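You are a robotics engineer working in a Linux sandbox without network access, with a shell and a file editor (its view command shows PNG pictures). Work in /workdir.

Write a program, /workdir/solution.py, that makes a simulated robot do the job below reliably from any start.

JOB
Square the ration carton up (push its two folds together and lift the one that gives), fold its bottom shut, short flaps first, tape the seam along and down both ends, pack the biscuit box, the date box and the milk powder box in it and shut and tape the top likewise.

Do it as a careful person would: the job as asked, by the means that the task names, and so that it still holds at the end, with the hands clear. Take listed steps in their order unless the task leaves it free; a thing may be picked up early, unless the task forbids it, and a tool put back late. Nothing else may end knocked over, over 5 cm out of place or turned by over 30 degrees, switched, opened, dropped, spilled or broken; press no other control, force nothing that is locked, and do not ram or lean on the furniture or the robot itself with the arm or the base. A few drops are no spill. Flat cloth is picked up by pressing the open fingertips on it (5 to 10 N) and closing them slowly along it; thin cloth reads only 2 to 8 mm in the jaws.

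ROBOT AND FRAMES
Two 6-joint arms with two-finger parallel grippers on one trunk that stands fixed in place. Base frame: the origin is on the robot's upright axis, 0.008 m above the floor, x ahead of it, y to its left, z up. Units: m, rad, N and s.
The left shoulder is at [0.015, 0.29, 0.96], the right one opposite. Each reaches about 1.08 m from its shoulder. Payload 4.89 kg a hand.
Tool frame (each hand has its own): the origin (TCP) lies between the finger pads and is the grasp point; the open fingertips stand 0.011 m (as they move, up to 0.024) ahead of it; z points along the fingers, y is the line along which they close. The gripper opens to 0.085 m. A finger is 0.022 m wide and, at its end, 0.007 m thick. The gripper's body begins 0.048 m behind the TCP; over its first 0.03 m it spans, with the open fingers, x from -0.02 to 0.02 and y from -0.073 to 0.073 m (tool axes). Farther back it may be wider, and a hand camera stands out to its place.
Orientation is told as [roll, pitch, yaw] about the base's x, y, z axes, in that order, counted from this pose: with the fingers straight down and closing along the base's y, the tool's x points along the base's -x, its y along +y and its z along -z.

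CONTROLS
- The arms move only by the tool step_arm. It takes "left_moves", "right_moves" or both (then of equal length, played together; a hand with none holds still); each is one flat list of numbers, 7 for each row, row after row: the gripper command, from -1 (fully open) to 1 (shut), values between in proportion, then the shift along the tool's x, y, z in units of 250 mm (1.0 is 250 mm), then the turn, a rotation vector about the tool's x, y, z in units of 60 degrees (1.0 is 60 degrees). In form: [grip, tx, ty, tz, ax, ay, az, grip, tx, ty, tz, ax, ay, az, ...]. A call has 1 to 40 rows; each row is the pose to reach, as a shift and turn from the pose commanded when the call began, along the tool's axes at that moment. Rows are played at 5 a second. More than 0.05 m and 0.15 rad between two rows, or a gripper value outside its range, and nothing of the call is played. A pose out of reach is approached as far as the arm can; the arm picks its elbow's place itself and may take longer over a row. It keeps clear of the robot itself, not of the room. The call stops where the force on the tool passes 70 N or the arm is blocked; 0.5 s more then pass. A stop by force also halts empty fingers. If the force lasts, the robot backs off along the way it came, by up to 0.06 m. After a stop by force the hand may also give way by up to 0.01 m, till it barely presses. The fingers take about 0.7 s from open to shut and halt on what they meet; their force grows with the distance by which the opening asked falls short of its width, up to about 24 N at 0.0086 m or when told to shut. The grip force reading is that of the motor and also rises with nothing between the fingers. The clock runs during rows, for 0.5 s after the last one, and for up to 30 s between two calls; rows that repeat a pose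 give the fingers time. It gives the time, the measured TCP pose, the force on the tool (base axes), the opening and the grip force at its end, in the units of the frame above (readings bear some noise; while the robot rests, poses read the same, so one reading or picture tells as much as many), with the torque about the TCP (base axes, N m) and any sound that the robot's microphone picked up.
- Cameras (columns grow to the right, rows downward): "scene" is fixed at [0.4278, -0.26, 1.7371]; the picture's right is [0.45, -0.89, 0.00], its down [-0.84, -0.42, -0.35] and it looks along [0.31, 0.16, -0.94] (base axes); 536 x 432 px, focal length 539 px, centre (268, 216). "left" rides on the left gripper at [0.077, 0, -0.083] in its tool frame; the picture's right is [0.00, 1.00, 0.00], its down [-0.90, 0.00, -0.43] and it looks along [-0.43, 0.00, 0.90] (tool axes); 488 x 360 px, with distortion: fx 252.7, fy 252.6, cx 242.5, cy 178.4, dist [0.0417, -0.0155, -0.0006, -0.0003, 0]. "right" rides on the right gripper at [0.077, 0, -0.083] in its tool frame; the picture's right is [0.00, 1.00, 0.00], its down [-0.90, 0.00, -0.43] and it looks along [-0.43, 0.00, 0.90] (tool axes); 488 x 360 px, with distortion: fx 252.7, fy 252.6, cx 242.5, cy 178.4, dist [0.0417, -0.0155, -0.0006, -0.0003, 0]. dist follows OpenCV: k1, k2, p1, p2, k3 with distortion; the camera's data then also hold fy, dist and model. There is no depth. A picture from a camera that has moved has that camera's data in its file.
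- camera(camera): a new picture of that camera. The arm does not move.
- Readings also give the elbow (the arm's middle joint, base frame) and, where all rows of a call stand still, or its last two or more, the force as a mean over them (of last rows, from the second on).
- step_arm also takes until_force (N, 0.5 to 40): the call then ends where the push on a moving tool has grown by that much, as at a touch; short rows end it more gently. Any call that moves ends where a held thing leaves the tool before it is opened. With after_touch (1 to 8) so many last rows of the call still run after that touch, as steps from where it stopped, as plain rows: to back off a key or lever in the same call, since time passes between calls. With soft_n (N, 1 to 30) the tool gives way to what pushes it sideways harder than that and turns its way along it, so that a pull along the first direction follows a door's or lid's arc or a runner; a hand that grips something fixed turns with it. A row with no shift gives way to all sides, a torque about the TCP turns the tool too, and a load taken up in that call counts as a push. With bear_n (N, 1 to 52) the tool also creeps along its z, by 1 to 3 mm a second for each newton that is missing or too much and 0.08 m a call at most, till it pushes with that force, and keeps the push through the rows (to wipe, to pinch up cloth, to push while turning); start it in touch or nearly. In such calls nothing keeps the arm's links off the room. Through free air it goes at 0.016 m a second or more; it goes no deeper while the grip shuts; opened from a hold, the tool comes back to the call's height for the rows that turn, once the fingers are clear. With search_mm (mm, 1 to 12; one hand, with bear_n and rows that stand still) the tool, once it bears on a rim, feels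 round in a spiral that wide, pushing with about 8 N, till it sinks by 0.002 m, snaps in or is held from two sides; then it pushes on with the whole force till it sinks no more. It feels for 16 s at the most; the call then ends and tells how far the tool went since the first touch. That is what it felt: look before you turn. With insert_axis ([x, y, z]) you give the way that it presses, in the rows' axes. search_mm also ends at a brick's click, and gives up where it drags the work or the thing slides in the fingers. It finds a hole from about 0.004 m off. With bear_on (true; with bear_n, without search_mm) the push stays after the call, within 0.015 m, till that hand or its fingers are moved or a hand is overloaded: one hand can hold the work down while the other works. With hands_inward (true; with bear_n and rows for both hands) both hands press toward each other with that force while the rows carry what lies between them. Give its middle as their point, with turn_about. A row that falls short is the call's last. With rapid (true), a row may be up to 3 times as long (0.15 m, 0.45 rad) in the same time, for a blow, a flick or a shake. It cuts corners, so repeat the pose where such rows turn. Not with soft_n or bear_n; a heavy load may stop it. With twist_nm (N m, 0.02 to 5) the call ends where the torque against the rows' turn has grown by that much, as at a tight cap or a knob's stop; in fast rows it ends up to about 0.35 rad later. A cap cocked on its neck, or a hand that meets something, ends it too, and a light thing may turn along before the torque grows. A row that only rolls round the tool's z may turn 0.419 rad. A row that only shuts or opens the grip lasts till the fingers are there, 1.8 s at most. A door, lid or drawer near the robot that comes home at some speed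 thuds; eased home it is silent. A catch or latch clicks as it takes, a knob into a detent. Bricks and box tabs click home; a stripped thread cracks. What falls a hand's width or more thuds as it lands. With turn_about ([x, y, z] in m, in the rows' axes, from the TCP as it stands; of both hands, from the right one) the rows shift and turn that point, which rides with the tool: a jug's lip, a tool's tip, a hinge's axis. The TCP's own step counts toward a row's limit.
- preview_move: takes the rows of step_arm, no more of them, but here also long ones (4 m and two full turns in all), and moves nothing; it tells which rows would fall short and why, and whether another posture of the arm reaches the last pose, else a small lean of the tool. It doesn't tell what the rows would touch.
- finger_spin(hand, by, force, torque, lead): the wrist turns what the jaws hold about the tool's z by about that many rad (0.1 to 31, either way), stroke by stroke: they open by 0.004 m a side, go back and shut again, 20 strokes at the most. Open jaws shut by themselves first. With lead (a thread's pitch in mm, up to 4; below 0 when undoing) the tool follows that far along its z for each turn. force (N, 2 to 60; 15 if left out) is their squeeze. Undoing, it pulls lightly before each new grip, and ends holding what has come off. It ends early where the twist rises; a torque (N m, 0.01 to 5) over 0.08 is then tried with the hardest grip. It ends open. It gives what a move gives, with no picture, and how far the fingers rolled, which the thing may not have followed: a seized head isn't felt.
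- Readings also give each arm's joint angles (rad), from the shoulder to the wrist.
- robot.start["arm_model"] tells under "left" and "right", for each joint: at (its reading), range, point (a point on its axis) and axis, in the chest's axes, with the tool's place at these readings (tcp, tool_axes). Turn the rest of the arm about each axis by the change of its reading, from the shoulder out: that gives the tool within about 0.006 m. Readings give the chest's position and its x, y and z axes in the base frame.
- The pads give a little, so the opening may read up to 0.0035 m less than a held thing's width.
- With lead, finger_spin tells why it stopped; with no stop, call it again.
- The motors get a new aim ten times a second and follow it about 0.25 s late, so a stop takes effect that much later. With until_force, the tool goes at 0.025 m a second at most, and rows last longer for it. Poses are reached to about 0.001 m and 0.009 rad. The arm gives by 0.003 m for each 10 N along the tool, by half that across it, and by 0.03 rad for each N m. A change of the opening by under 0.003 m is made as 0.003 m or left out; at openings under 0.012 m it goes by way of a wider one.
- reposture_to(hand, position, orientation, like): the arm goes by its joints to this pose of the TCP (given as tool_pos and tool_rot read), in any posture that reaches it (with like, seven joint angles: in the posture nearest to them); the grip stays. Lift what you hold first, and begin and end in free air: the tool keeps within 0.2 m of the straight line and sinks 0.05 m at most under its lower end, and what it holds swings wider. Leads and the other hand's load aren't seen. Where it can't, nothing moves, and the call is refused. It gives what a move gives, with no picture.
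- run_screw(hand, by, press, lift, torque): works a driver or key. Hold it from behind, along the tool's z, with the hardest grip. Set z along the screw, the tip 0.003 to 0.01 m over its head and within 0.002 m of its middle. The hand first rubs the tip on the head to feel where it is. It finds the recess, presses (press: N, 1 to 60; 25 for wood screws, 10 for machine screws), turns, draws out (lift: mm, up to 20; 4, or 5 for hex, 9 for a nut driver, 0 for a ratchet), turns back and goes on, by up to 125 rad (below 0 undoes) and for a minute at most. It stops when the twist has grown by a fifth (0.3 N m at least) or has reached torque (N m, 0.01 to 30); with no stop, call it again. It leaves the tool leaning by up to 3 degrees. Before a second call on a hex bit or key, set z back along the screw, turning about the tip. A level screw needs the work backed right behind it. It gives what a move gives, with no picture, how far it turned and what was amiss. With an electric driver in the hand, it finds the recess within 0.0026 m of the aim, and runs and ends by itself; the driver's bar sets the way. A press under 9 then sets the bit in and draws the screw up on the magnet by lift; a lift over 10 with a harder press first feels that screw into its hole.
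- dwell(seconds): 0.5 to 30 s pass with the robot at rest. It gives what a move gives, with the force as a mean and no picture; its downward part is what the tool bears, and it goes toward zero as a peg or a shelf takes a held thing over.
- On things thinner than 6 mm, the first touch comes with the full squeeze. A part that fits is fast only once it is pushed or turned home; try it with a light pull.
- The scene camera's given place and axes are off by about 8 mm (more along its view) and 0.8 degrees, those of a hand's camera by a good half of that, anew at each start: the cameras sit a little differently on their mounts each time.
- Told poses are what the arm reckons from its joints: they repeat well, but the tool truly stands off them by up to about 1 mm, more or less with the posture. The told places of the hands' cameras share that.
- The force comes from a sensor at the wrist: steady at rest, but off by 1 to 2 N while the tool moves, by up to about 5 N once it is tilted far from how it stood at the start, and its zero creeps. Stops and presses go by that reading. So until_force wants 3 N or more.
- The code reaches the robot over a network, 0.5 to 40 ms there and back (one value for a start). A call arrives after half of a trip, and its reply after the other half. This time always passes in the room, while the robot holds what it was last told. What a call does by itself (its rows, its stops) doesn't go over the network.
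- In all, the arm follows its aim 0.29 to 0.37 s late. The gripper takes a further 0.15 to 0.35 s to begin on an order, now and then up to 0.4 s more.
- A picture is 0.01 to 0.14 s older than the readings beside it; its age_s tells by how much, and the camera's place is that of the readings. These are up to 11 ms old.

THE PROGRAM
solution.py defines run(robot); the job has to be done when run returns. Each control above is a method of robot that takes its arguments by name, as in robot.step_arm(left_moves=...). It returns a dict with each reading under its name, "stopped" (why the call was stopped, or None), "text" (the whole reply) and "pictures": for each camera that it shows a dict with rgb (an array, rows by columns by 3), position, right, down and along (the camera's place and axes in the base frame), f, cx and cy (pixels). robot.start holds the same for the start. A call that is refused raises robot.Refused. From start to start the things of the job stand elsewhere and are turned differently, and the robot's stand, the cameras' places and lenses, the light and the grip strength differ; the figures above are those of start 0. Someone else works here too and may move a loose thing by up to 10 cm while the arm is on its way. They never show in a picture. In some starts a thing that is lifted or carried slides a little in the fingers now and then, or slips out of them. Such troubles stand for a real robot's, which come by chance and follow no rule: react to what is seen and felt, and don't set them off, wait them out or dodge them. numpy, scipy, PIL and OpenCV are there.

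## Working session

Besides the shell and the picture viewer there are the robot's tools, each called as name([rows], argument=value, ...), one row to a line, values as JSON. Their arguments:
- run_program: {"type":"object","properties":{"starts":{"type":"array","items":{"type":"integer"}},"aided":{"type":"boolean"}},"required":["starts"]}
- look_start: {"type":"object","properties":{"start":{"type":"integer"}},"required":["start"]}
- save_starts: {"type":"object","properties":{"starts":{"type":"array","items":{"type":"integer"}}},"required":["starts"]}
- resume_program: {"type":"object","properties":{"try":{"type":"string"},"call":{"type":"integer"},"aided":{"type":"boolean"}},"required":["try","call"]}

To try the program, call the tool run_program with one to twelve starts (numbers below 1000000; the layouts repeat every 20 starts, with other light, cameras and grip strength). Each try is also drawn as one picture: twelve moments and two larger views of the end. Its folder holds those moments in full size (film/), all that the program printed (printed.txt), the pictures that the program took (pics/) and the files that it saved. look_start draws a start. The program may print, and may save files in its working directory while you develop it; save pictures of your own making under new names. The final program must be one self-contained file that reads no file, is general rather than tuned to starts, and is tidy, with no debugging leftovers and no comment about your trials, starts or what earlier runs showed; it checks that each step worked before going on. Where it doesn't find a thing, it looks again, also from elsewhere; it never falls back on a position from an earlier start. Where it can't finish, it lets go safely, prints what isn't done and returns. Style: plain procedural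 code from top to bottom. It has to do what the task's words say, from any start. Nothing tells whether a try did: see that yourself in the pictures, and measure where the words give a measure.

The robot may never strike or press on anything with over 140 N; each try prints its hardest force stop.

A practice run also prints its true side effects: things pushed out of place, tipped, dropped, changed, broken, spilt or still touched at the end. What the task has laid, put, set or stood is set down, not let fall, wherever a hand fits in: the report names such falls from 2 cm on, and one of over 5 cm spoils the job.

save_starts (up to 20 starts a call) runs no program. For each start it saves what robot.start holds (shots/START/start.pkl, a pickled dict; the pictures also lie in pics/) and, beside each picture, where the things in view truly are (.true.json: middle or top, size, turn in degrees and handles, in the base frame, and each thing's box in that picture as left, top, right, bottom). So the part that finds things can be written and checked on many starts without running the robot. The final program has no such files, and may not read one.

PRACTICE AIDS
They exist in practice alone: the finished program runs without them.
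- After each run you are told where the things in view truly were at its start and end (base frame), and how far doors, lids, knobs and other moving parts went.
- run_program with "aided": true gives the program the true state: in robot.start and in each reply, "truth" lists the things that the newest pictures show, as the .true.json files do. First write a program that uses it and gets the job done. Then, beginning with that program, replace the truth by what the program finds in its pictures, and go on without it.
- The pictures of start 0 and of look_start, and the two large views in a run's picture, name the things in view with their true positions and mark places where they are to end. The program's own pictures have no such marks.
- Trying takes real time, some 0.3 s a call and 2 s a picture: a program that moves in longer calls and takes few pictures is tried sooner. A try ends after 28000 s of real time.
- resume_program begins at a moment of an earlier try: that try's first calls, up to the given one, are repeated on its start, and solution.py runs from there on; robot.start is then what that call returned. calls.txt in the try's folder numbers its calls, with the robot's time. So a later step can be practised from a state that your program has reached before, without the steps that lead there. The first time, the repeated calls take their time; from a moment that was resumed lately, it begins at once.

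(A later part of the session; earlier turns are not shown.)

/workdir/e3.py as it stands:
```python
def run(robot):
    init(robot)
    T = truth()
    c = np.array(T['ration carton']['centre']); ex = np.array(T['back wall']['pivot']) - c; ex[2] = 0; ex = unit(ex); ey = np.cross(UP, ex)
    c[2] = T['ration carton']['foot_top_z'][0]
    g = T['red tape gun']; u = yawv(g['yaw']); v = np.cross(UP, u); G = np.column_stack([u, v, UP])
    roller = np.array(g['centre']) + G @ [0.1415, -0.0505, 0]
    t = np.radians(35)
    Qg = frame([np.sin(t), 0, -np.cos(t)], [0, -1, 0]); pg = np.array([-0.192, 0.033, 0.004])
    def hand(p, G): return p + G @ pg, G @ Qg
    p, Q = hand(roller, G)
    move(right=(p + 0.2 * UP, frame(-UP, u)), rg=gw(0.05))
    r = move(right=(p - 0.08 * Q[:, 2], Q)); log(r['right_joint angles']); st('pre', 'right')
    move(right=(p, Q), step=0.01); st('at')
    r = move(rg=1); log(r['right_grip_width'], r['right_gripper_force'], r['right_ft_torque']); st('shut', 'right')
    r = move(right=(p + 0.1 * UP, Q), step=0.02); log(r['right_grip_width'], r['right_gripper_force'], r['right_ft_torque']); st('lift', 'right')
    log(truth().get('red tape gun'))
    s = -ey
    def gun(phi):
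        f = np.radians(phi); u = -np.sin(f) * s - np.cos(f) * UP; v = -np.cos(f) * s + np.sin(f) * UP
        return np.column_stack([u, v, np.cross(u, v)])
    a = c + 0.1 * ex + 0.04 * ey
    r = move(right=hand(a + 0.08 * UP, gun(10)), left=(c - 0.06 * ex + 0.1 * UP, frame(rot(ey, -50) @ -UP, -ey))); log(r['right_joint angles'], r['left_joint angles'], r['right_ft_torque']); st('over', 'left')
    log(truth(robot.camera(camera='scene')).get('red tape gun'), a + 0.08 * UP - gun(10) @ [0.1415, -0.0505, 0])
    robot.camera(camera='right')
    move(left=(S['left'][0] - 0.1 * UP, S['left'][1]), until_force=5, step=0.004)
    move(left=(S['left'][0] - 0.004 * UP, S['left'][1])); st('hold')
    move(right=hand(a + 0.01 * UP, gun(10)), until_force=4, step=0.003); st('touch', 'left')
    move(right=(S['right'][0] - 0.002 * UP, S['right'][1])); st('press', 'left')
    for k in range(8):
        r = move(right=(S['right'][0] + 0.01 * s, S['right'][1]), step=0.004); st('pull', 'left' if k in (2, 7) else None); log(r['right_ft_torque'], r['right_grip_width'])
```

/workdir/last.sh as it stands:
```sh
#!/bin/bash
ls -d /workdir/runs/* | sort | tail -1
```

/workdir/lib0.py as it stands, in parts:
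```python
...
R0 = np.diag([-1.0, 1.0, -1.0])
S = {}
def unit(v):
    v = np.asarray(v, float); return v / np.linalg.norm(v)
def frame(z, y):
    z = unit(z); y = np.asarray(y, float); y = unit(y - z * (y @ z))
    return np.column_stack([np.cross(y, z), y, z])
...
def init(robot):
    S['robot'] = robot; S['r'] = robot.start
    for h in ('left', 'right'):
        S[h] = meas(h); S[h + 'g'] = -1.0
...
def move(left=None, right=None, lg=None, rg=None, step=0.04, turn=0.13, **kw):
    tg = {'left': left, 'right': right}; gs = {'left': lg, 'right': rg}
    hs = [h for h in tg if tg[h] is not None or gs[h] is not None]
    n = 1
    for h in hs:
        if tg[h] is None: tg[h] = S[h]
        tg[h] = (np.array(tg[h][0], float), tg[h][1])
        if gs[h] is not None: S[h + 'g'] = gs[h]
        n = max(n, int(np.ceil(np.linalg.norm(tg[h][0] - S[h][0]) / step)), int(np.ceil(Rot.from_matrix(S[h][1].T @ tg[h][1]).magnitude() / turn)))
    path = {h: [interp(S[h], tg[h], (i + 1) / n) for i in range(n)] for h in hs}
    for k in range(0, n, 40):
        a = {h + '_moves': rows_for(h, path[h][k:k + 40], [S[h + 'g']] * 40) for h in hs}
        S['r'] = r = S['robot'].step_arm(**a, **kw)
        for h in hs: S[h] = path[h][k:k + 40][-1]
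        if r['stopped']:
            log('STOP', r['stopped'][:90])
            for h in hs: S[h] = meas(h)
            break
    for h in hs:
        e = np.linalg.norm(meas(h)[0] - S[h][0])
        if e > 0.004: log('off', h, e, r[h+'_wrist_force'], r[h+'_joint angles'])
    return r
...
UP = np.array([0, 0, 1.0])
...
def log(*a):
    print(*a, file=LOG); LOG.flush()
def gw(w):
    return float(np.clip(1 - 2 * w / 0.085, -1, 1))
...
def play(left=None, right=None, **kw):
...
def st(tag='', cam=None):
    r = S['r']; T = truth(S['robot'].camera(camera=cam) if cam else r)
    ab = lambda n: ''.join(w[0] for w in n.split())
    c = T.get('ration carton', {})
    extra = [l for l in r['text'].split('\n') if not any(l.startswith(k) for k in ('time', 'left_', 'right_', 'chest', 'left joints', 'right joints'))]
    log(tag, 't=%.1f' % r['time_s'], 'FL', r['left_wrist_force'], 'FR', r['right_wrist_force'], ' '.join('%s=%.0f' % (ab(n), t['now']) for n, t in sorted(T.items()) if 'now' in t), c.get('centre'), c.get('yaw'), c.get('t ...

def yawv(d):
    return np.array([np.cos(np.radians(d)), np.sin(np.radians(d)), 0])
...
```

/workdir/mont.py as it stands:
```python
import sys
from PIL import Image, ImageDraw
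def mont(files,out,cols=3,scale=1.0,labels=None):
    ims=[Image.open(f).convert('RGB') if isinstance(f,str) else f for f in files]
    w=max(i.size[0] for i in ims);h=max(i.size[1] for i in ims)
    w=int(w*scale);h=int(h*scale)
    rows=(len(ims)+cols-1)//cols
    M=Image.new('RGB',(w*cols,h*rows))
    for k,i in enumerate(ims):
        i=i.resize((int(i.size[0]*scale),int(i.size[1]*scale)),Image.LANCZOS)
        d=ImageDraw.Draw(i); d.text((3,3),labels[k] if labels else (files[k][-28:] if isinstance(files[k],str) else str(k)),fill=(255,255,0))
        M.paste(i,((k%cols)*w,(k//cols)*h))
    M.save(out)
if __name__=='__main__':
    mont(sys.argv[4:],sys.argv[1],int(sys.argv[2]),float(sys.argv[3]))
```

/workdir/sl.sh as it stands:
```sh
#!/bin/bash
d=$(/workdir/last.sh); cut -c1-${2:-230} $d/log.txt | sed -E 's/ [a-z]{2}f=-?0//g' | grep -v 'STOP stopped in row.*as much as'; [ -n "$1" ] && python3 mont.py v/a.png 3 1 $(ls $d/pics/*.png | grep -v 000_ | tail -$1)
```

run_program(starts=[16], aided=true)

```text
start 16: the program ran to its end; ended at 36 s after 28 calls; force stops 0; side effects: ration gun is still touched; picture: runs/011_start16/film.png
truly, at the start (base frame, m): ration carton middle [0.419, -0.167, 0.742], turned -85.0 degrees; biscuit box middle [0.298, 0.154, 0.758], turned -78.0 degrees; ration carton inside top [0.375, -0.171, 0.829], turned -85.0 degrees; date box middle [0.413, 0.021, 0.756], turned 152.0 degrees; milk powder box middle [0.532, 0.141, 0.76], turned -12.0 degrees; ration carton back top flap middle [0.529, -0.327, 0.752], turned to 0.0 degrees (shut 90.0, open 0.0); ration carton back wall middle [0.435, -0.336, 0.752], turned to 178.0 degrees (shut 90.0, open 0.0); red tape gun middle [0.49, -0.603, 0.769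], turned 15.0 degrees; ration carton back bottom flap middle [0.342, -0.345, 0.752], turned to 0.0 degrees (shut 90.0, open 0.0); ration carton front top flap middle [0.512, -0.158, 0.742], turned to 0.0 degrees (shut 90.0, open 0.0); leaflet middle [0.819, -0.214, 0.873], turned -85.0 degrees; ration carton left top flap middle [0.505, -0.124, 0.749], turned to 0.0 degrees (shut 90.0, open 0.0); ration carton left wall middle [0.416, -0.132, 0.749], turned to 2.0 degrees (shut 90.0, open 0.0); ration carton front bottom flap middle [0.326, -0.176, 0.742], turned to 0.0 degrees (shut 90.0, open 0.0); ration carton left bottom flap middle [0.326, -0.141, 0.749], turned to 0.0 degrees (shut 90.0, open 0.0)
truly, at the end (base frame, m): ration carton middle [0.419, -0.167, 0.742], turned -85.0 degrees; biscuit box middle [0.298, 0.154, 0.758], turned -78.0 degrees; ration carton inside top [0.375, -0.171, 0.829], turned -85.0 degrees; date box middle [0.413, 0.021, 0.756], turned 152.0 degrees; milk powder box middle [0.532, 0.141, 0.76], turned -12.0 degrees; red tape gun middle [0.482, -0.488, 0.865], turned -17.0 degrees; ration carton left top flap middle [0.505, -0.124, 0.749], turned to 0.0 degrees (shut 90.0, open 0.0); ration carton right wall middle [0.439, -0.371, 0.745], turned to 2.0 degrees (shut 90.0, open 0.0); ration carton left wall middle [0.416, -0.132, 0.749], turned to 2.0 degrees (shut 90.0, open 0.0); ration carton front top flap middle [0.512, -0.158, 0.742], turned to 0.0 degrees (shut 90.0, open 0.0); ration carton right bottom flap middle [0.349, -0.38, 0.745], turned to -0.0 degrees (shut 90.0, open 0.0); ration carton back wall middle [0.435, -0.336, 0.752], turned to 178.0 degrees (shut 90.0, open 0.0); ration carton back bottom flap middle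 [0.342, -0.345, 0.752], turned to 0.0 degrees (shut 90.0, open 0.0); ration carton back top flap middle [0.529, -0.327, 0.752], turned to 0.0 degrees (shut 90.0, open 0.0); ration carton left bottom flap middle [0.326, -0.141, 0.749], turned to 0.0 degrees (shut 90.0, open 0.0); ration carton front bottom flap middle [0.326, -0.176, 0.742], turned to 0.0 degrees (shut 90.0, open 0.0)
truly, parts that move: ration carton back top flap turns from 90 (shut) to 0 (open) degrees: 0 at the start, 0 to 0 on the way, 0 at the end; ration carton back wall turns from 90 (shut) to 0 (open) degrees: 178 at the start, 178 to 178 on the way, 178 at the end; ration carton back bottom flap turns from 90 (shut) to 0 (open) degrees: 0 at the start, 0 to 0 on the way, 0 at the end; ration carton front top flap turns from 90 (shut) to 0 (open) degrees: 0 at the start, 0 to 0 on the way, 0 at the end; ration carton left top flap turns from 90 (shut) to 0 (open) degrees: 0 at the start, 0 to 0 on the way, 0 at the end; ration carton left wall turns from 90 (shut) to 0 (open) degrees: 2 at the start, 2 to 2 on the way, 2 at the end; ration carton front bottom flap turns from 90 (shut) to 0 (open) degrees: 0 at the start, 0 to 0 on the way, 0 at the end; ration carton left bottom flap turns from 90 (shut) to 0 (open) degrees: 0 at the start, 0 to 0 on the way, 0 at the end
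```

```bash
cd /workdir; ./sl.sh 9 250 | sed 's/bw=178 lw=2//'
```

```text
[-1.316, 0.052, 0.0, 2.606, 2.658, 0.956, 1.564]
pre t=6.1 FL [-0.1, 0.4, 0.0] FR [-0.2, -0.9, 0.2]  rw=2 [0.419, -0.167, 0.742] -85.0 0 
at t=8.4 FL [0.2, 0.6, 0.3] FR [-0.8, -1.0, 0.8]  rw=2 [0.419, -0.167, 0.742] -85.0 0 
0.022 32.0 [-0.12, -0.24, 0.09]
shut t=9.8 FL [0.2, 0.5, 0.4] FR [0.2, -0.7, 0.3]  [0.419, -0.167, 0.742] -85.0 0 
0.022 31.7 [-0.07, 0.19, 0.1]
lift t=11.5 FL [0.1, 0.6, 0.2] FR [-0.3, -1.3, -4.2]  rw=2 [0.419, -0.167, 0.742] -85.0 0 
{'name': 'red tape gun', 'centre': [0.49, -0.603, 0.869], 'size': [0.307, 0.125, 0.058], 'yaw': 15.0, 'tilt': 1, 'foot_top_z': [0.839, 0.9], 'handles': [[0.404, -0.645, 0.87]]}
off left 0.1455967016992985 [-0.9, 1.2, 0.9] [0.365, 0.26, 0.0, 1.943, 2.257, 1.023, 1.316]
off right 0.16714125598604598 [-0.2, -0.9, -4.0] [-0.661, -0.152, 0.0, 2.227, 1.798, 1.105, 3.056]
[-0.661, -0.152, 0.0, 2.227, 1.798, 1.105, 3.056] [0.365, 0.26, 0.0, 1.943, 2.257, 1.023, 1.316] [0.06, 0.22, 0.0]
over t=14.2 FL [-0.9, 1.2, 0.9] FR [-0.2, -0.9, -4.0]  rw=2 [0.419, -0.167, 0.742] -85.0 0 ['right hand out of reach, approached as far as the arm can: row 10 (row 10: joint 6 at its end (1 is at 
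{'name': 'red tape gun', 'centre': [0.503, -0.416, 0.926], 'size': [0.307, 0.125, 0.058], 'yaw': -11.0, 'tilt': 56, 'foot_top_z': [0.775, 1.077], 'handles': [[0.427, -0.415, 0.983]]} [ 0.4935 -0.2603  0.9681]
off left 0.17719990635747065 [-1.1, 1.4, 1.2] [0.311, 0.449, 0.0, 1.967, 2.436, 1.019, 1.251]
off left 0.17895146822519722 [-1.0, 1.3, 1.3] [0.309, 0.456, 0.0, 1.967, 2.442, 1.019, 1.248]
hold t=20.8 FL [-1.0, 1.3, 1.3] FR [0.0, -0.7, -4.0]  rw=2 [0.419, -0.167, 0.742] -85.0 0 
off right 0.17637138609342687 [-0.1, -0.2, -4.0] [-0.649, 0.009, 0.0, 2.215, 1.951, 1.096, 3.067]
touch t=25.4 FL [-1.4, 1.2, 1.3] FR [-0.1, -0.2, -4.0]  rw=2 [0.419, -0.167, 0.742] -85.0 0 ['right hand out of reach, approached as far as the arm can: row 20 (row 20: joint 6 at its end (1 is a
off right 0.17750918755501013 [0.0, -0.1, -3.8] [-0.649, 0.014, 0.0, 2.213, 1.953, 1.096, 3.067]
press t=26.3 FL [-1.0, 1.3, 1.0] FR [0.0, -0.1, -3.8]  rw=2 [0.419, -0.167, 0.742] -85.0 0 
off right 0.18368343993200908 [1.1, 0.0, -1.3] [-0.67, 0.007, 0.0, 2.224, 1.951, 1.103, 3.035]
pull t=27.6 FL [-1.0, 1.1, 1.1] FR [1.1, 0.0, -1.3]  rw=2 [0.419, -0.167, 0.742] -85.0 0 
[-0.17, 0.1, 0.07] 0.022
off right 0.1903164985919573 [0.5, -0.2, 0.5] [-0.695, 0.0, 0.0, 2.239, 1.953, 1.107, 3.005]
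pull t=28.8 FL [-1.1, 1.3, 1.1] FR [0.5, -0.2, 0.5]  rw=2 [0.419, -0.167, 0.742] -85.0 0 
[-0.11, -0.26, 0.08] 0.022
off right 0.19628674725037598 [0.3, 0.7, 1.6] [-0.719, -0.005, 0.0, 2.253, 1.951, 1.112, 2.979]
pull t=30.0 FL [-1.1, 1.4, 1.2] FR [0.3, 0.7, 1.6]  rw=2 [0.419, -0.167, 0.742] -85.0 0 
[-0.17, -0.31, 0.1] 0.022
off right 0.20278750078002933 [0.7, 0.4, 0.5] [-0.744, -0.012, 0.0, 2.267, 1.948, 1.119, 2.953]
pull t=31.3 FL [-1.1, 1.1, 1.2] FR [0.7, 0.4, 0.5]  rw=2 [0.419, -0.167, 0.742] -85.0 0 
[-0.18, -0.37, 0.09] 0.022
off right 0.20972416788112336 [0.2, 0.3, 0.7] [-0.768, -0.016, 0.0, 2.278, 1.943, 1.127, 2.929]
pull t=32.6 FL [-1.2, 1.3, 1.3] FR [0.2, 0.3, 0.7]  rw=2 [0.419, -0.167, 0.742] -85.0 0 
[-0.15, -0.35, 0.09] 0.022
off right 0.21599531239281497 [1.0, 0.3, 1.0] [-0.792, -0.019, 0.0, 2.288, 1.937, 1.134, 2.901]
pull t=33.8 FL [-1.0, 1.1, 1.2] FR [1.0, 0.3, 1.0]  rw=2 [0.419, -0.167, 0.742] -85.0 0 
[-0.14, -0.37, 0.12] 0.022
off right 0.22230227423944665 [0.3, 1.8, 2.1] [-0.817, -0.019, 0.0, 2.295, 1.93, 1.14, 2.871]
pull t=35.1 FL [-1.0, 1.0, 1.2] FR [0.3, 1.8, 2.1]  rw=2 [0.419, -0.167, 0.742] -85.0 0 
[-0.03, -0.38, 0.24] 0.022
off right 0.22888004208386684 [0.5, 1.9, 2.9] [-0.841, -0.021, 0.0, 2.307, 1.929, 1.148, 2.843]
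pull t=36.3 FL [-1.0, 1.2, 1.2] FR [0.5, 1.9, 2.9]  rw=2 [0.419, -0.167, 0.742] -85.0 0 
[-0.02, -0.4, 0.33] 0.022
```

View /workdir/v/a.png

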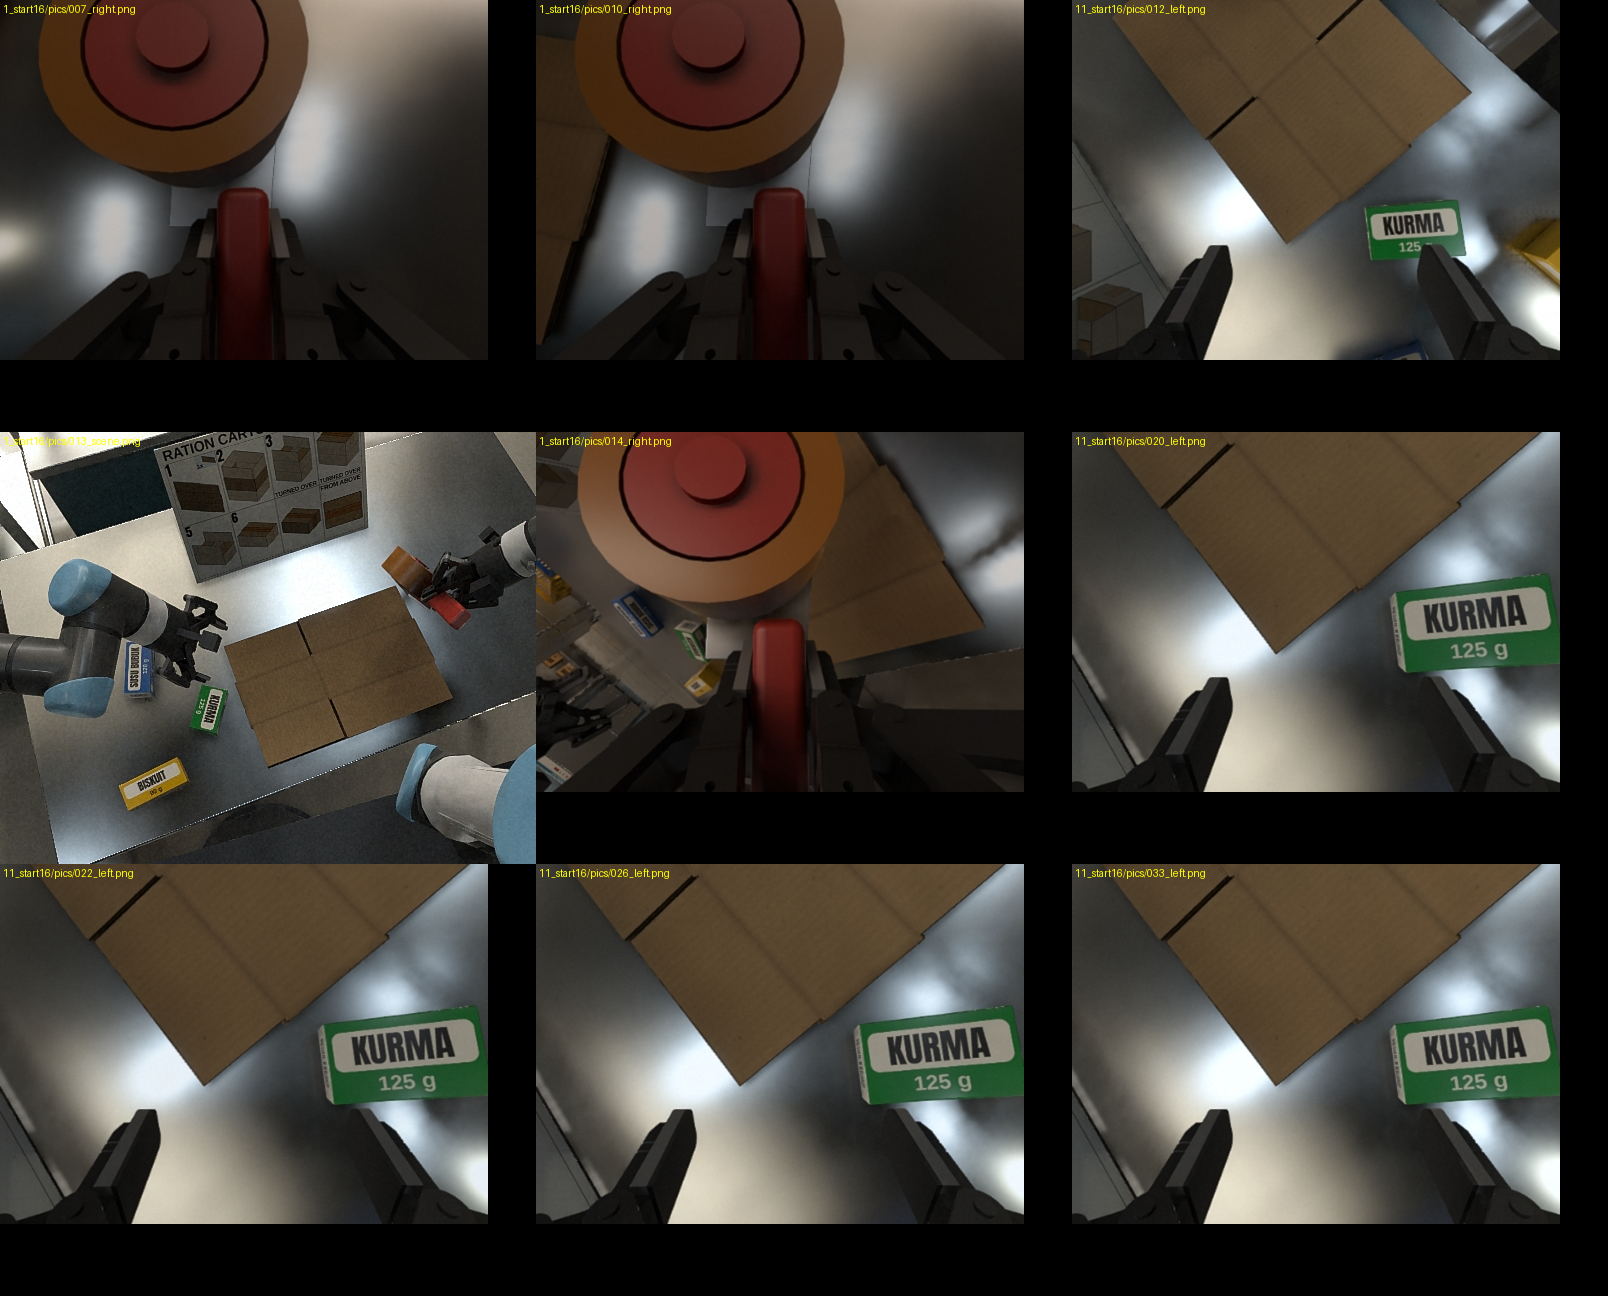

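```bash
cd /workdir; sed -i 's/t = np.radians(35)/t = np.radians(25)/; s/\[0, -1, 0\]); pg = np.array(\[-0.192, 0.033, 0.004\])/[0, 1, 0]); pg = np.array([-0.188, 0.033, 0.004])/; s/frame(-UP, u)), rg/frame(-UP, v)), rg/; s/range(8):/range(6):/; s/(2, 7)/(2, 5)/' e3.py; sed -i "s/, extra or '')/, [e[:150] for e in extra if 'as much as' not in e] or '')/; s/if e > 0.004/if e > 0.01/" lib0.py; cat lib0.py e3.py > solution.py
```

```text
(no output)
```

run_program(starts=[16], aided=true)

```text
start 16: the program ran to its end; ended at 32 s after 26 calls; force stops 0; side effects: ration carton left is still touched; ration carton left bottom is still touched; ration gun is still touched; picture: runs/012_start16/film.png
truly, at the start (base frame, m): ration carton middle [0.419, -0.167, 0.742], turned -85.0 degrees; biscuit box middle [0.298, 0.154, 0.758], turned -78.0 degrees; ration carton inside top [0.375, -0.171, 0.829], turned -85.0 degrees; date box middle [0.413, 0.021, 0.756], turned 152.0 degrees; milk powder box middle [0.532, 0.141, 0.76], turned -12.0 degrees; ration carton back top flap middle [0.529, -0.327, 0.752], turned to 0.0 degrees (shut 90.0, open 0.0); ration carton back wall middle [0.435, -0.336, 0.752], turned to 178.0 degrees (shut 90.0, open 0.0); red tape gun middle [0.49, -0.603, 0.769], turned 15.0 degrees; ration carton back bottom flap middle [0.342, -0.345, 0.752], turned to 0.0 degrees (shut 90.0, open 0.0); ration carton front top flap middle [0.512, -0.158, 0.742], turned to 0.0 degrees (shut 90.0, open 0.0); leaflet middle [0.819, -0.214, 0.873], turned -85.0 degrees; ration carton left top flap middle [0.505, -0.124, 0.749], turned to 0.0 degrees (shut 90.0, open 0.0); ration carton left wall middle [0.416, -0.132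, 0.749], turned to 2.0 degrees (shut 90.0, open 0.0); ration carton front bottom flap middle [0.326, -0.176, 0.742], turned to 0.0 degrees (shut 90.0, open 0.0); ration carton left bottom flap middle [0.326, -0.141, 0.749], turned to 0.0 degrees (shut 90.0, open 0.0)
truly, at the end (base frame, m): biscuit box middle [0.298, 0.154, 0.758], turned -78.0 degrees; ration carton inside top [0.375, -0.171, 0.829], turned -85.0 degrees; date box middle [0.413, 0.021, 0.756], turned 152.0 degrees; milk powder box middle [0.532, 0.141, 0.76], turned -12.0 degrees; ration carton left wall middle [0.416, -0.132, 0.749], turned to 2.0 degrees (shut 90.0, open 0.0); red tape gun middle [0.435, -0.254, 0.911], turned 67.0 degrees; ration carton left bottom flap middle [0.326, -0.141, 0.749], turned to 0.0 degrees (shut 90.0, open 0.0); ration carton left top flap middle [0.505, -0.124, 0.749], turned to 0.0 degrees (shut 90.0, open 0.0); ration carton front bottom flap middle [0.326, -0.176, 0.742], turned to 0.0 degrees (shut 90.0, open 0.0); ration carton front top flap middle [0.512, -0.158, 0.742], turned to 0.0 degrees (shut 90.0, open 0.0); ration carton back wall middle [0.435, -0.336, 0.752], turned to 178.0 degrees (shut 90.0, open 0.0); ration carton back bottom flap middle [0.342, -0.345, 0.752], turned to 0.0 degrees (shut 90.0, open 0.0); ration carton back top flap middle [0.529, -0.327, 0.752], turned to 0.0 degrees (shut 90.0, open 0.0); leaflet middle [0.819, -0.214, 0.873], turned -85.0 degrees
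truly, parts that move: ration carton back top flap turns from 90 (shut) to 0 (open) degrees: 0 at the start, 0 to 0 on the way, 0 at the end; ration carton back wall turns from 90 (shut) to 0 (open) degrees: 178 at the start, 178 to 178 on the way, 178 at the end; ration carton back bottom flap turns from 90 (shut) to 0 (open) degrees: 0 at the start, 0 to 0 on the way, 0 at the end; ration carton front top flap turns from 90 (shut) to 0 (open) degrees: 0 at the start, 0 to 0 on the way, 0 at the end; ration carton left top flap turns from 90 (shut) to 0 (open) degrees: 0 at the start, 0 to 0 on the way, 0 at the end; ration carton left wall turns from 90 (shut) to 0 (open) degrees: 2 at the start, 2 to 2 on the way, 2 at the end; ration carton front bottom flap turns from 90 (shut) to 0 (open) degrees: 0 at the start, 0 to 0 on the way, 0 at the end; ration carton left bottom flap turns from 90 (shut) to 0 (open) degrees: 0 at the start, 0 to 0 on the way, 0 at the end
```

```bash
cd /workdir; ./sl.sh 6 250 | sed 's/bw=178 lw=2//'
```

```text
[-1.147, 0.038, 0.0, 2.517, 2.627, 1.14, -1.396]
pre t=3.3 FL [-0.5, -0.1, -0.2] FR [-0.4, -0.6, 0.5]  rw=2 [0.419, -0.167, 0.742] -85.0 0 
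at t=5.8 FL [-0.1, 0.2, -0.4] FR [-0.3, -1.2, 0.3]  rw=2 [0.419, -0.167, 0.742] -85.0 0 
0.022 31.9 [0.13, -0.23, 0.0]
shut t=7.2 FL [0.0, 0.2, -0.3] FR [-1.0, -1.5, 0.9]  rw=2 [0.419, -0.167, 0.742] -85.0 0 
0.022 31.3 [-0.12, 0.22, 0.03]
lift t=8.9 FL [-0.3, -0.1, -0.2] FR [-0.2, -0.7, -3.9]  rw=2 [0.419, -0.167, 0.742] -85.0 0 
{'name': 'red tape gun', 'centre': [0.493, -0.602, 0.857], 'size': [0.307, 0.125, 0.058], 'yaw': 15.0, 'tilt': 19, 'foot_top_z': [0.781, 0.934], 'handles': [[0.412, -0.642, 0.887]]}
[-0.489, -0.021, 0.0, 2.131, 1.292, 0.648, 0.45] [0.513, 0.611, 0.0, 2.182, 3.393, 0.894, 2.395] [-0.02, 0.15, 0.09]
over t=13.0 FL [-1.0, 1.1, 2.5] FR [0.2, -0.9, -4.8]  rw=2 None None None 
{'name': 'red tape gun', 'centre': [0.493, -0.249, 0.965], 'size': [0.307, 0.125, 0.058], 'yaw': 68.0, 'tilt': 108, 'foot_top_z': [0.801, 1.128], 'handles': [[0.464, -0.282, 1.049]]} [ 0.4935 -0.2603  0.9681]
hold t=18.6 FL [-0.9, 1.2, 12.1] FR [-0.1, -1.2, -4.7]  None None None 
touch t=23.2 FL [-0.3, 1.8, 4.2] FR [0.1, -1.4, -3.0]  None None None 
press t=24.1 FL [-0.2, 1.5, 4.1] FR [0.1, -1.7, 3.1]  None None None 
pull t=25.4 FL [0.0, 1.4, 4.2] FR [1.4, -0.3, 2.6]  None None None 
[0.29, 0.05, 0.09] 0.022
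pull t=26.6 FL [0.0, 0.7, 3.7] FR [1.7, -0.7, 3.9]  None None None 
[0.26, 0.02, 0.1] 0.022
pull t=27.9 FL [-0.2, 0.9, 3.9] FR [1.5, -0.6, 3.4]  None None None 
[0.26, 0.06, 0.06] 0.022
pull t=29.1 FL [0.1, 0.6, 3.9] FR [1.4, 0.3, 2.8]  None None None 
[0.25, 0.06, 0.09] 0.022
pull t=30.4 FL [-0.3, 1.2, 4.2] FR [1.2, -0.4, 4.5]  None None None 
[0.28, -0.01, 0.02] 0.022
pull t=31.6 FL [-0.2, 1.0, 3.9] FR [1.6, -0.4, 2.9]  None None None 
[0.32, 0.06, 0.1] 0.022
```

View /workdir/v/a.png

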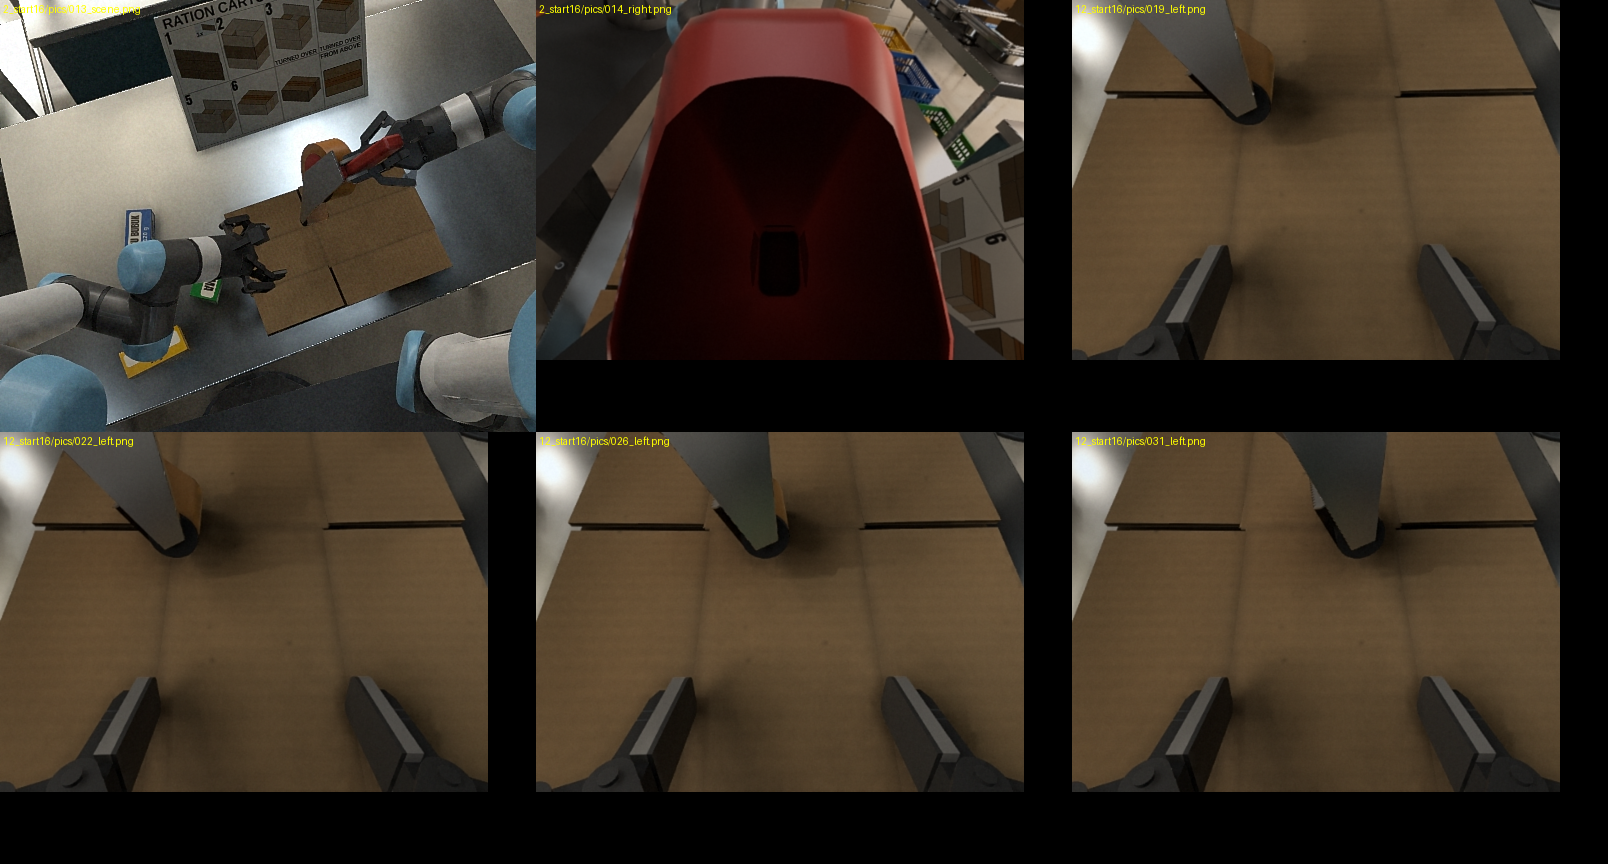

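```bash
cd /workdir; cat >> lib0.py <<'E'
SIDE = {'left': -1.0, 'right': 1.0}
LIM = np.array([[-2.967, 2.967], [-1.658, 1.954], [0.035, 2.862], [-1.151, 4.764], [-2.967, 2.967], [-3.054, 3.054]])
def ik(h, p, Q):
    sg = SIDE[h]; z = Q[:, 2]
    W = p - 0.242 * z - np.array([0.06, -0.42 * sg, 0.96])
    rho = np.hypot(W[0], W[1])
    if rho < 0.14: return None
    th = np.arctan2(W[1], W[0]) - sg * np.arcsin(0.134 / rho)
    e = np.array([np.cos(th), np.sin(th), 0]); n = np.array([-e[1], e[0], 0])
    q5 = np.arccos(np.clip(sg * (z @ n), -1, 1))
    a = unit(np.cross(z, n))
    V = W - 0.1 * a; r, hgt = V @ e, V[2]
    c = (r * r + hgt * hgt - 0.425 ** 2 - 0.392 ** 2) / (2 * 0.425 * 0.392)
    if abs(c) > 1: return None
    q3 = np.arccos(c); q2 = np.arctan2(r, hgt) - np.arctan2(0.392 * np.sin(q3), 0.425 + 0.392 * c)
    q4 = (q2 + q3 + np.arctan2(a[2], a @ e) + 1.33) % (2 * np.pi) - 1.33
    q6 = sg * np.arctan2(np.cross(-a, Q[:, 0]) @ z, -a @ Q[:, 0])
    return np.array([sg * th, q2, q3, q4, q5, q6])
def travel(h, p1, Q1, step=0.04):
    p0, Q0 = S[h]; qa = ik(h, p0, Q0)[5]; qb = ik(h, p1, Q1)[5]
    ax = np.cross(Q0[:, 2], Q1[:, 2]); ang = np.arctan2(np.linalg.norm(ax), Q0[:, 2] @ Q1[:, 2]); ax = ax / (np.linalg.norm(ax) + 1e-12)
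    n = int(np.ceil(max(np.linalg.norm(p1 - p0) / step, 1)))
    while True:
        path = []
        for t in np.linspace(0, 1, n + 1):
            p = p0 + (p1 - p0) * t; Q = Rot.from_rotvec(ax * ang * t).as_matrix() @ Q0
            d = SIDE[h] * (qa + (qb - qa) * t - ik(h, p, Q)[5])
            path.append((p, Q @ Rot.from_rotvec([0, 0, d]).as_matrix()))
        if max(Rot.from_matrix(a[1].T @ b[1]).magnitude() for a, b in zip(path, path[1:])) < 0.14: break
        n += 1
    return play(**{h: path[1:]})
E
python3 - <<'E'
from lib0 import *
P=lambda r:Rot.from_euler('xyz',r).as_matrix()@R0
print(ik('left',np.array([0.407, -0.0181, 0.7921]),P([0.051, -0.719, -1.511])),[0.393, 0.578, 0.0, 2.347, 3.341, 0.965, -0.969])
print(ik('right',np.array([0.4498, -0.4853, 0.78]),P([0.002, -0.351, 1.663])),[-0.677, 0.258, 0.0, 2.354, 2.363, 1.323, -2.374])
E
python3 - <<'E'
s=open('e3.py').read()
s=s.replace("t = np.radians(25)","t = np.radians(48)").replace("[0, 1, 0]); pg = np.array([-0.188, 0.033, 0.004])","[0, -1, 0]); pg = np.array([-0.192, 0.033, 0.003])")
s=s.replace("""    move(right=(p + 0.2 * UP, frame(-UP, v)), rg=gw(0.05))
    r = move(right=(p - 0.08 * Q[:, 2], Q));""","""    move(rg=gw(0.05)); log(ik('right', p, Q))
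    r = travel('right', p + 0.12 * UP, Q);""")
s=s.replace("p + 0.1 * UP, Q), step=0.02","p + 0.25 * UP, Q), step=0.02")
s=s.replace("r = move(right=hand(a + 0.08 * UP, gun(10)), left=","travel('right', *hand(a + 0.08 * UP, gun(10))); r = move(left=")
open('e3.py','w').write(s)
E
cat lib0.py e3.py > solution.py
```

```text
[ 0.3932  0.577   2.3477  3.3426  0.9653 -0.9664] [0.393, 0.578, 0.0, 2.347, 3.341, 0.965, -0.969]
[-0.6774  0.2589  2.3554  2.3634  1.3227 -2.3722] [-0.677, 0.258, 0.0, 2.354, 2.363, 1.323, -2.374]
```

run_program(starts=[16], aided=true)

```text
start 16: the program ran to its end; ended at 44 s after 27 calls; force stops 0; side effects: ration carton left is still touched; ration gun is still touched; picture: runs/013_start16/film.png
truly, at the start (base frame, m): ration carton middle [0.419, -0.167, 0.742], turned -85.0 degrees; biscuit box middle [0.298, 0.154, 0.758], turned -78.0 degrees; ration carton inside top [0.375, -0.171, 0.829], turned -85.0 degrees; date box middle [0.413, 0.021, 0.756], turned 152.0 degrees; milk powder box middle [0.532, 0.141, 0.76], turned -12.0 degrees; ration carton back top flap middle [0.529, -0.327, 0.752], turned to 0.0 degrees (shut 90.0, open 0.0); ration carton back wall middle [0.435, -0.336, 0.752], turned to 178.0 degrees (shut 90.0, open 0.0); red tape gun middle [0.49, -0.603, 0.769], turned 15.0 degrees; ration carton back bottom flap middle [0.342, -0.345, 0.752], turned to 0.0 degrees (shut 90.0, open 0.0); ration carton front top flap middle [0.512, -0.158, 0.742], turned to 0.0 degrees (shut 90.0, open 0.0); leaflet middle [0.819, -0.214, 0.873], turned -85.0 degrees; ration carton left top flap middle [0.505, -0.124, 0.749], turned to 0.0 degrees (shut 90.0, open 0.0); ration carton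 left wall middle [0.416, -0.132, 0.749], turned to 2.0 degrees (shut 90.0, open 0.0); ration carton front bottom flap middle [0.326, -0.176, 0.742], turned to 0.0 degrees (shut 90.0, open 0.0); ration carton left bottom flap middle [0.326, -0.141, 0.749], turned to 0.0 degrees (shut 90.0, open 0.0)
truly, at the end (base frame, m): biscuit box middle [0.298, 0.154, 0.758], turned -78.0 degrees; ration carton inside top [0.374, -0.171, 0.829], turned -84.0 degrees; date box middle [0.413, 0.021, 0.756], turned 152.0 degrees; milk powder box middle [0.532, 0.141, 0.76], turned -12.0 degrees; ration carton left wall middle [0.416, -0.132, 0.749], turned to 2.0 degrees (shut 90.0, open 0.0); red tape gun middle [0.433, -0.267, 0.914], turned 6.0 degrees; ration carton left top flap middle [0.505, -0.123, 0.749], turned to 0.0 degrees (shut 90.0, open 0.0); ration carton left bottom flap middle [0.326, -0.141, 0.749], turned to 0.0 degrees (shut 90.0, open 0.0); ration carton front top flap middle [0.512, -0.158, 0.742], turned to 0.0 degrees (shut 90.0, open 0.0); ration carton front bottom flap middle [0.325, -0.176, 0.742], turned to 0.0 degrees (shut 90.0, open 0.0); ration carton back wall middle [0.435, -0.336, 0.752], turned to 178.0 degrees (shut 90.0, open 0.0); ration carton back bottom flap middle [0.342, -0.345, 0.752], turned to 0.0 degrees (shut 90.0, open 0.0); ration carton back top flap middle [0.529, -0.327, 0.752], turned to 0.0 degrees (shut 90.0, open 0.0); leaflet middle [0.819, -0.214, 0.873], turned -85.0 degrees
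truly, parts that move: ration carton back top flap turns from 90 (shut) to 0 (open) degrees: 0 at the start, 0 to 0 on the way, 0 at the end; ration carton back wall turns from 90 (shut) to 0 (open) degrees: 178 at the start, 178 to 178 on the way, 178 at the end; ration carton back bottom flap turns from 90 (shut) to 0 (open) degrees: 0 at the start, 0 to 0 on the way, 0 at the end; ration carton front top flap turns from 90 (shut) to 0 (open) degrees: 0 at the start, 0 to 0 on the way, 0 at the end; ration carton left top flap turns from 90 (shut) to 0 (open) degrees: 0 at the start, 0 to 0 on the way, 0 at the end; ration carton left wall turns from 90 (shut) to 0 (open) degrees: 2 at the start, 2 to 2 on the way, 2 at the end; ration carton front bottom flap turns from 90 (shut) to 0 (open) degrees: 0 at the start, 0 to 0 on the way, 0 at the end; ration carton left bottom flap turns from 90 (shut) to 0 (open) degrees: 0 at the start, 0 to 0 on the way, 0 at the end
```

```bash
cd /workdir; ./sl.sh 6 250 | sed 's/bw=178 lw=2//'
```

```text
[-1.2971  0.5404  2.6305  3.1841  0.7331  1.5886]
[-1.299, -0.002, 0.0, 2.583, 2.594, 0.733, 1.59]
pre t=6.8 FL [-0.2, 0.3, -0.1] FR [-0.1, -1.1, 0.1]  rw=2 [0.419, -0.167, 0.742] -85.0 0 
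at t=9.8 FL [-0.1, 0.4, 0.0] FR [-0.3, -1.5, 0.3]  rw=2 [0.419, -0.167, 0.742] -85.0 0 
0.022 32.0 [0.0, -0.69, 0.13]
shut t=11.3 FL [-0.3, 0.3, -0.1] FR [-1.4, -1.4, 1.5]  [0.419, -0.167, 0.742] -85.0 0 
0.022 31.5 [-0.12, 0.17, 0.12]
lift t=14.6 FL [-0.4, 0.2, 0.4] FR [-0.6, -1.3, -4.1]  rw=2 [0.419, -0.167, 0.742] -85.0 0 
{'name': 'red tape gun', 'centre': [0.49, -0.603, 1.019], 'size': [0.307, 0.125, 0.058], 'yaw': 15.0, 'tilt': 1, 'foot_top_z': [0.988, 1.049], 'handles': [[0.404, -0.644, 1.02]]}
[-0.377, -0.204, 0.0, 2.196, 1.735, 0.853, -2.208] [0.513, 0.607, 0.0, 2.182, 3.381, 0.892, 2.391] [-0.01, 0.21, 0.08]
over t=25.6 FL [-1.0, 1.1, 1.5] FR [0.7, -0.4, -4.0]  rw=2 None None None 
{'name': 'red tape gun', 'centre': [0.493, -0.261, 0.967], 'size': [0.307, 0.125, 0.058], 'yaw': 7.0, 'tilt': 90, 'foot_top_z': [0.805, 1.13], 'handles': [[0.46, -0.265, 1.056]]} [ 0.4935 -0.2603  0.9681]
hold t=31.2 FL [0.9, 0.8, 12.3] FR [0.3, -0.5, -4.0]  None None None 
touch t=35.8 FL [-0.4, 1.1, 4.3] FR [-0.1, 0.2, -2.6]  None None None 
press t=36.7 FL [0.0, 1.0, 4.0] FR [-0.7, 0.3, 3.1]  None None None 
pull t=38.0 FL [-0.4, 1.0, 3.8] FR [0.7, -0.5, 3.1]  None None None 
[-0.02, -0.02, 0.05] 0.022
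pull t=39.2 FL [-0.2, 0.8, 3.9] FR [1.6, -0.9, 2.9]  None None None 
[-0.04, 0.06, 0.11] 0.022
pull t=40.5 FL [-0.6, 0.9, 3.8] FR [0.6, -0.4, 3.4]  None None None 
[-0.04, -0.07, 0.02] 0.022
pull t=41.8 FL [-0.5, 0.6, 3.9] FR [1.3, -0.5, 3.9]  None None None 
[-0.11, -0.03, 0.06] 0.022
pull t=43.0 FL [-0.5, 0.8, 4.0] FR [1.6, -0.5, 2.5]  None None None 
[-0.01, 0.02, 0.11] 0.022
pull t=44.2 FL [-0.8, 1.0, 4.1] FR [1.7, -0.7, 3.8]  None None None 
[-0.02, 0.02, 0.1] 0.022
```

View /workdir/v/a.png

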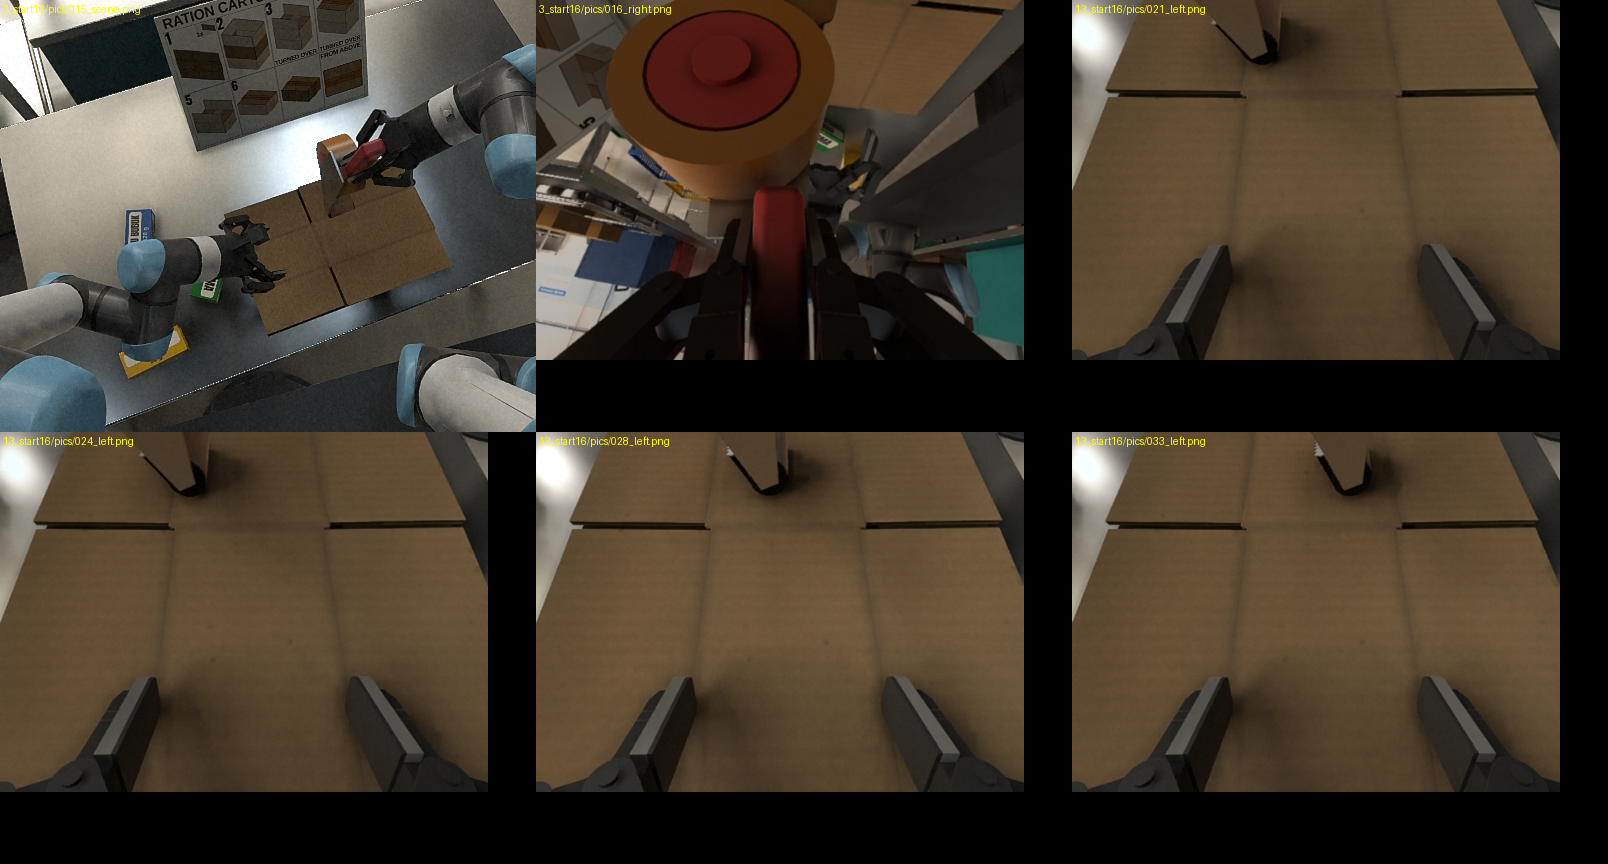

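```bash
cd /workdir; cat runs/013_start16/calls.txt | head -14 | tr '\n' ';'; cat > e4.py <<'E'
def run(robot):
    init(robot); S['rightg'] = 1
    c = np.array([0.419, -0.167, 0.740]); ex = yawv(-84.6); ey = np.cross(UP, ex)
    t = np.radians(48)
    Qg = frame([np.sin(t), 0, -np.cos(t)], [0, -1, 0]); pg = np.array([-0.192, 0.033, 0.003])
    def hand(p, G): return p + G @ pg, G @ Qg
    s = -ey
    def gun(phi):
        f = np.radians(phi); u = -np.sin(f) * s - np.cos(f) * UP; v = -np.cos(f) * s + np.sin(f) * UP
        return np.column_stack([u, v, np.cross(u, v)])
    a = c - 0.03 * ex + 0.0 * ey
    move(left=(c - 0.115 * ex + 0.04 * UP, S['left'][1]))
    move(left=(S['left'][0] - 0.1 * UP, S['left'][1]), until_force=5, step=0.004)
    move(left=(S['left'][0] - 0.004 * UP, S['left'][1])); st('hold')
    for phi, d in [(40, 0.002), (10, 0.002), (-30, 0.002)]:
        move(right=hand(a + 0.04 * UP, gun(phi)))
        move(right=hand(a + 0.01 * UP, gun(phi)), until_force=4, step=0.003)
        move(right=(S['right'][0] - d * UP, S['right'][1])); st('press %d' % phi)
        for k in range(3):
            r = move(right=(S['right'][0] + 0.012 * s, S['right'][1]), step=0.004); st('pull', 'left' if k == 2 else None)
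        move(right=(S['right'][0] + 0.015 * UP, S['right'][1]), step=0.004); st('lift', 'left')
E
cat lib0.py e4.py > solution.py
```

```text
1 1.3 s step_arm;2 6.8 s step_arm;3 6.8 s camera;4 9.8 s step_arm;5 11.3 s step_arm;6 11.3 s camera;7 14.6 s step_arm;8 14.6 s camera;9 21.9 s step_arm;10 25.6 s step_arm;11 25.6 s camera;12 25.6 s camera;13 25.6 s camera;14 30.3 s step_arm;
```

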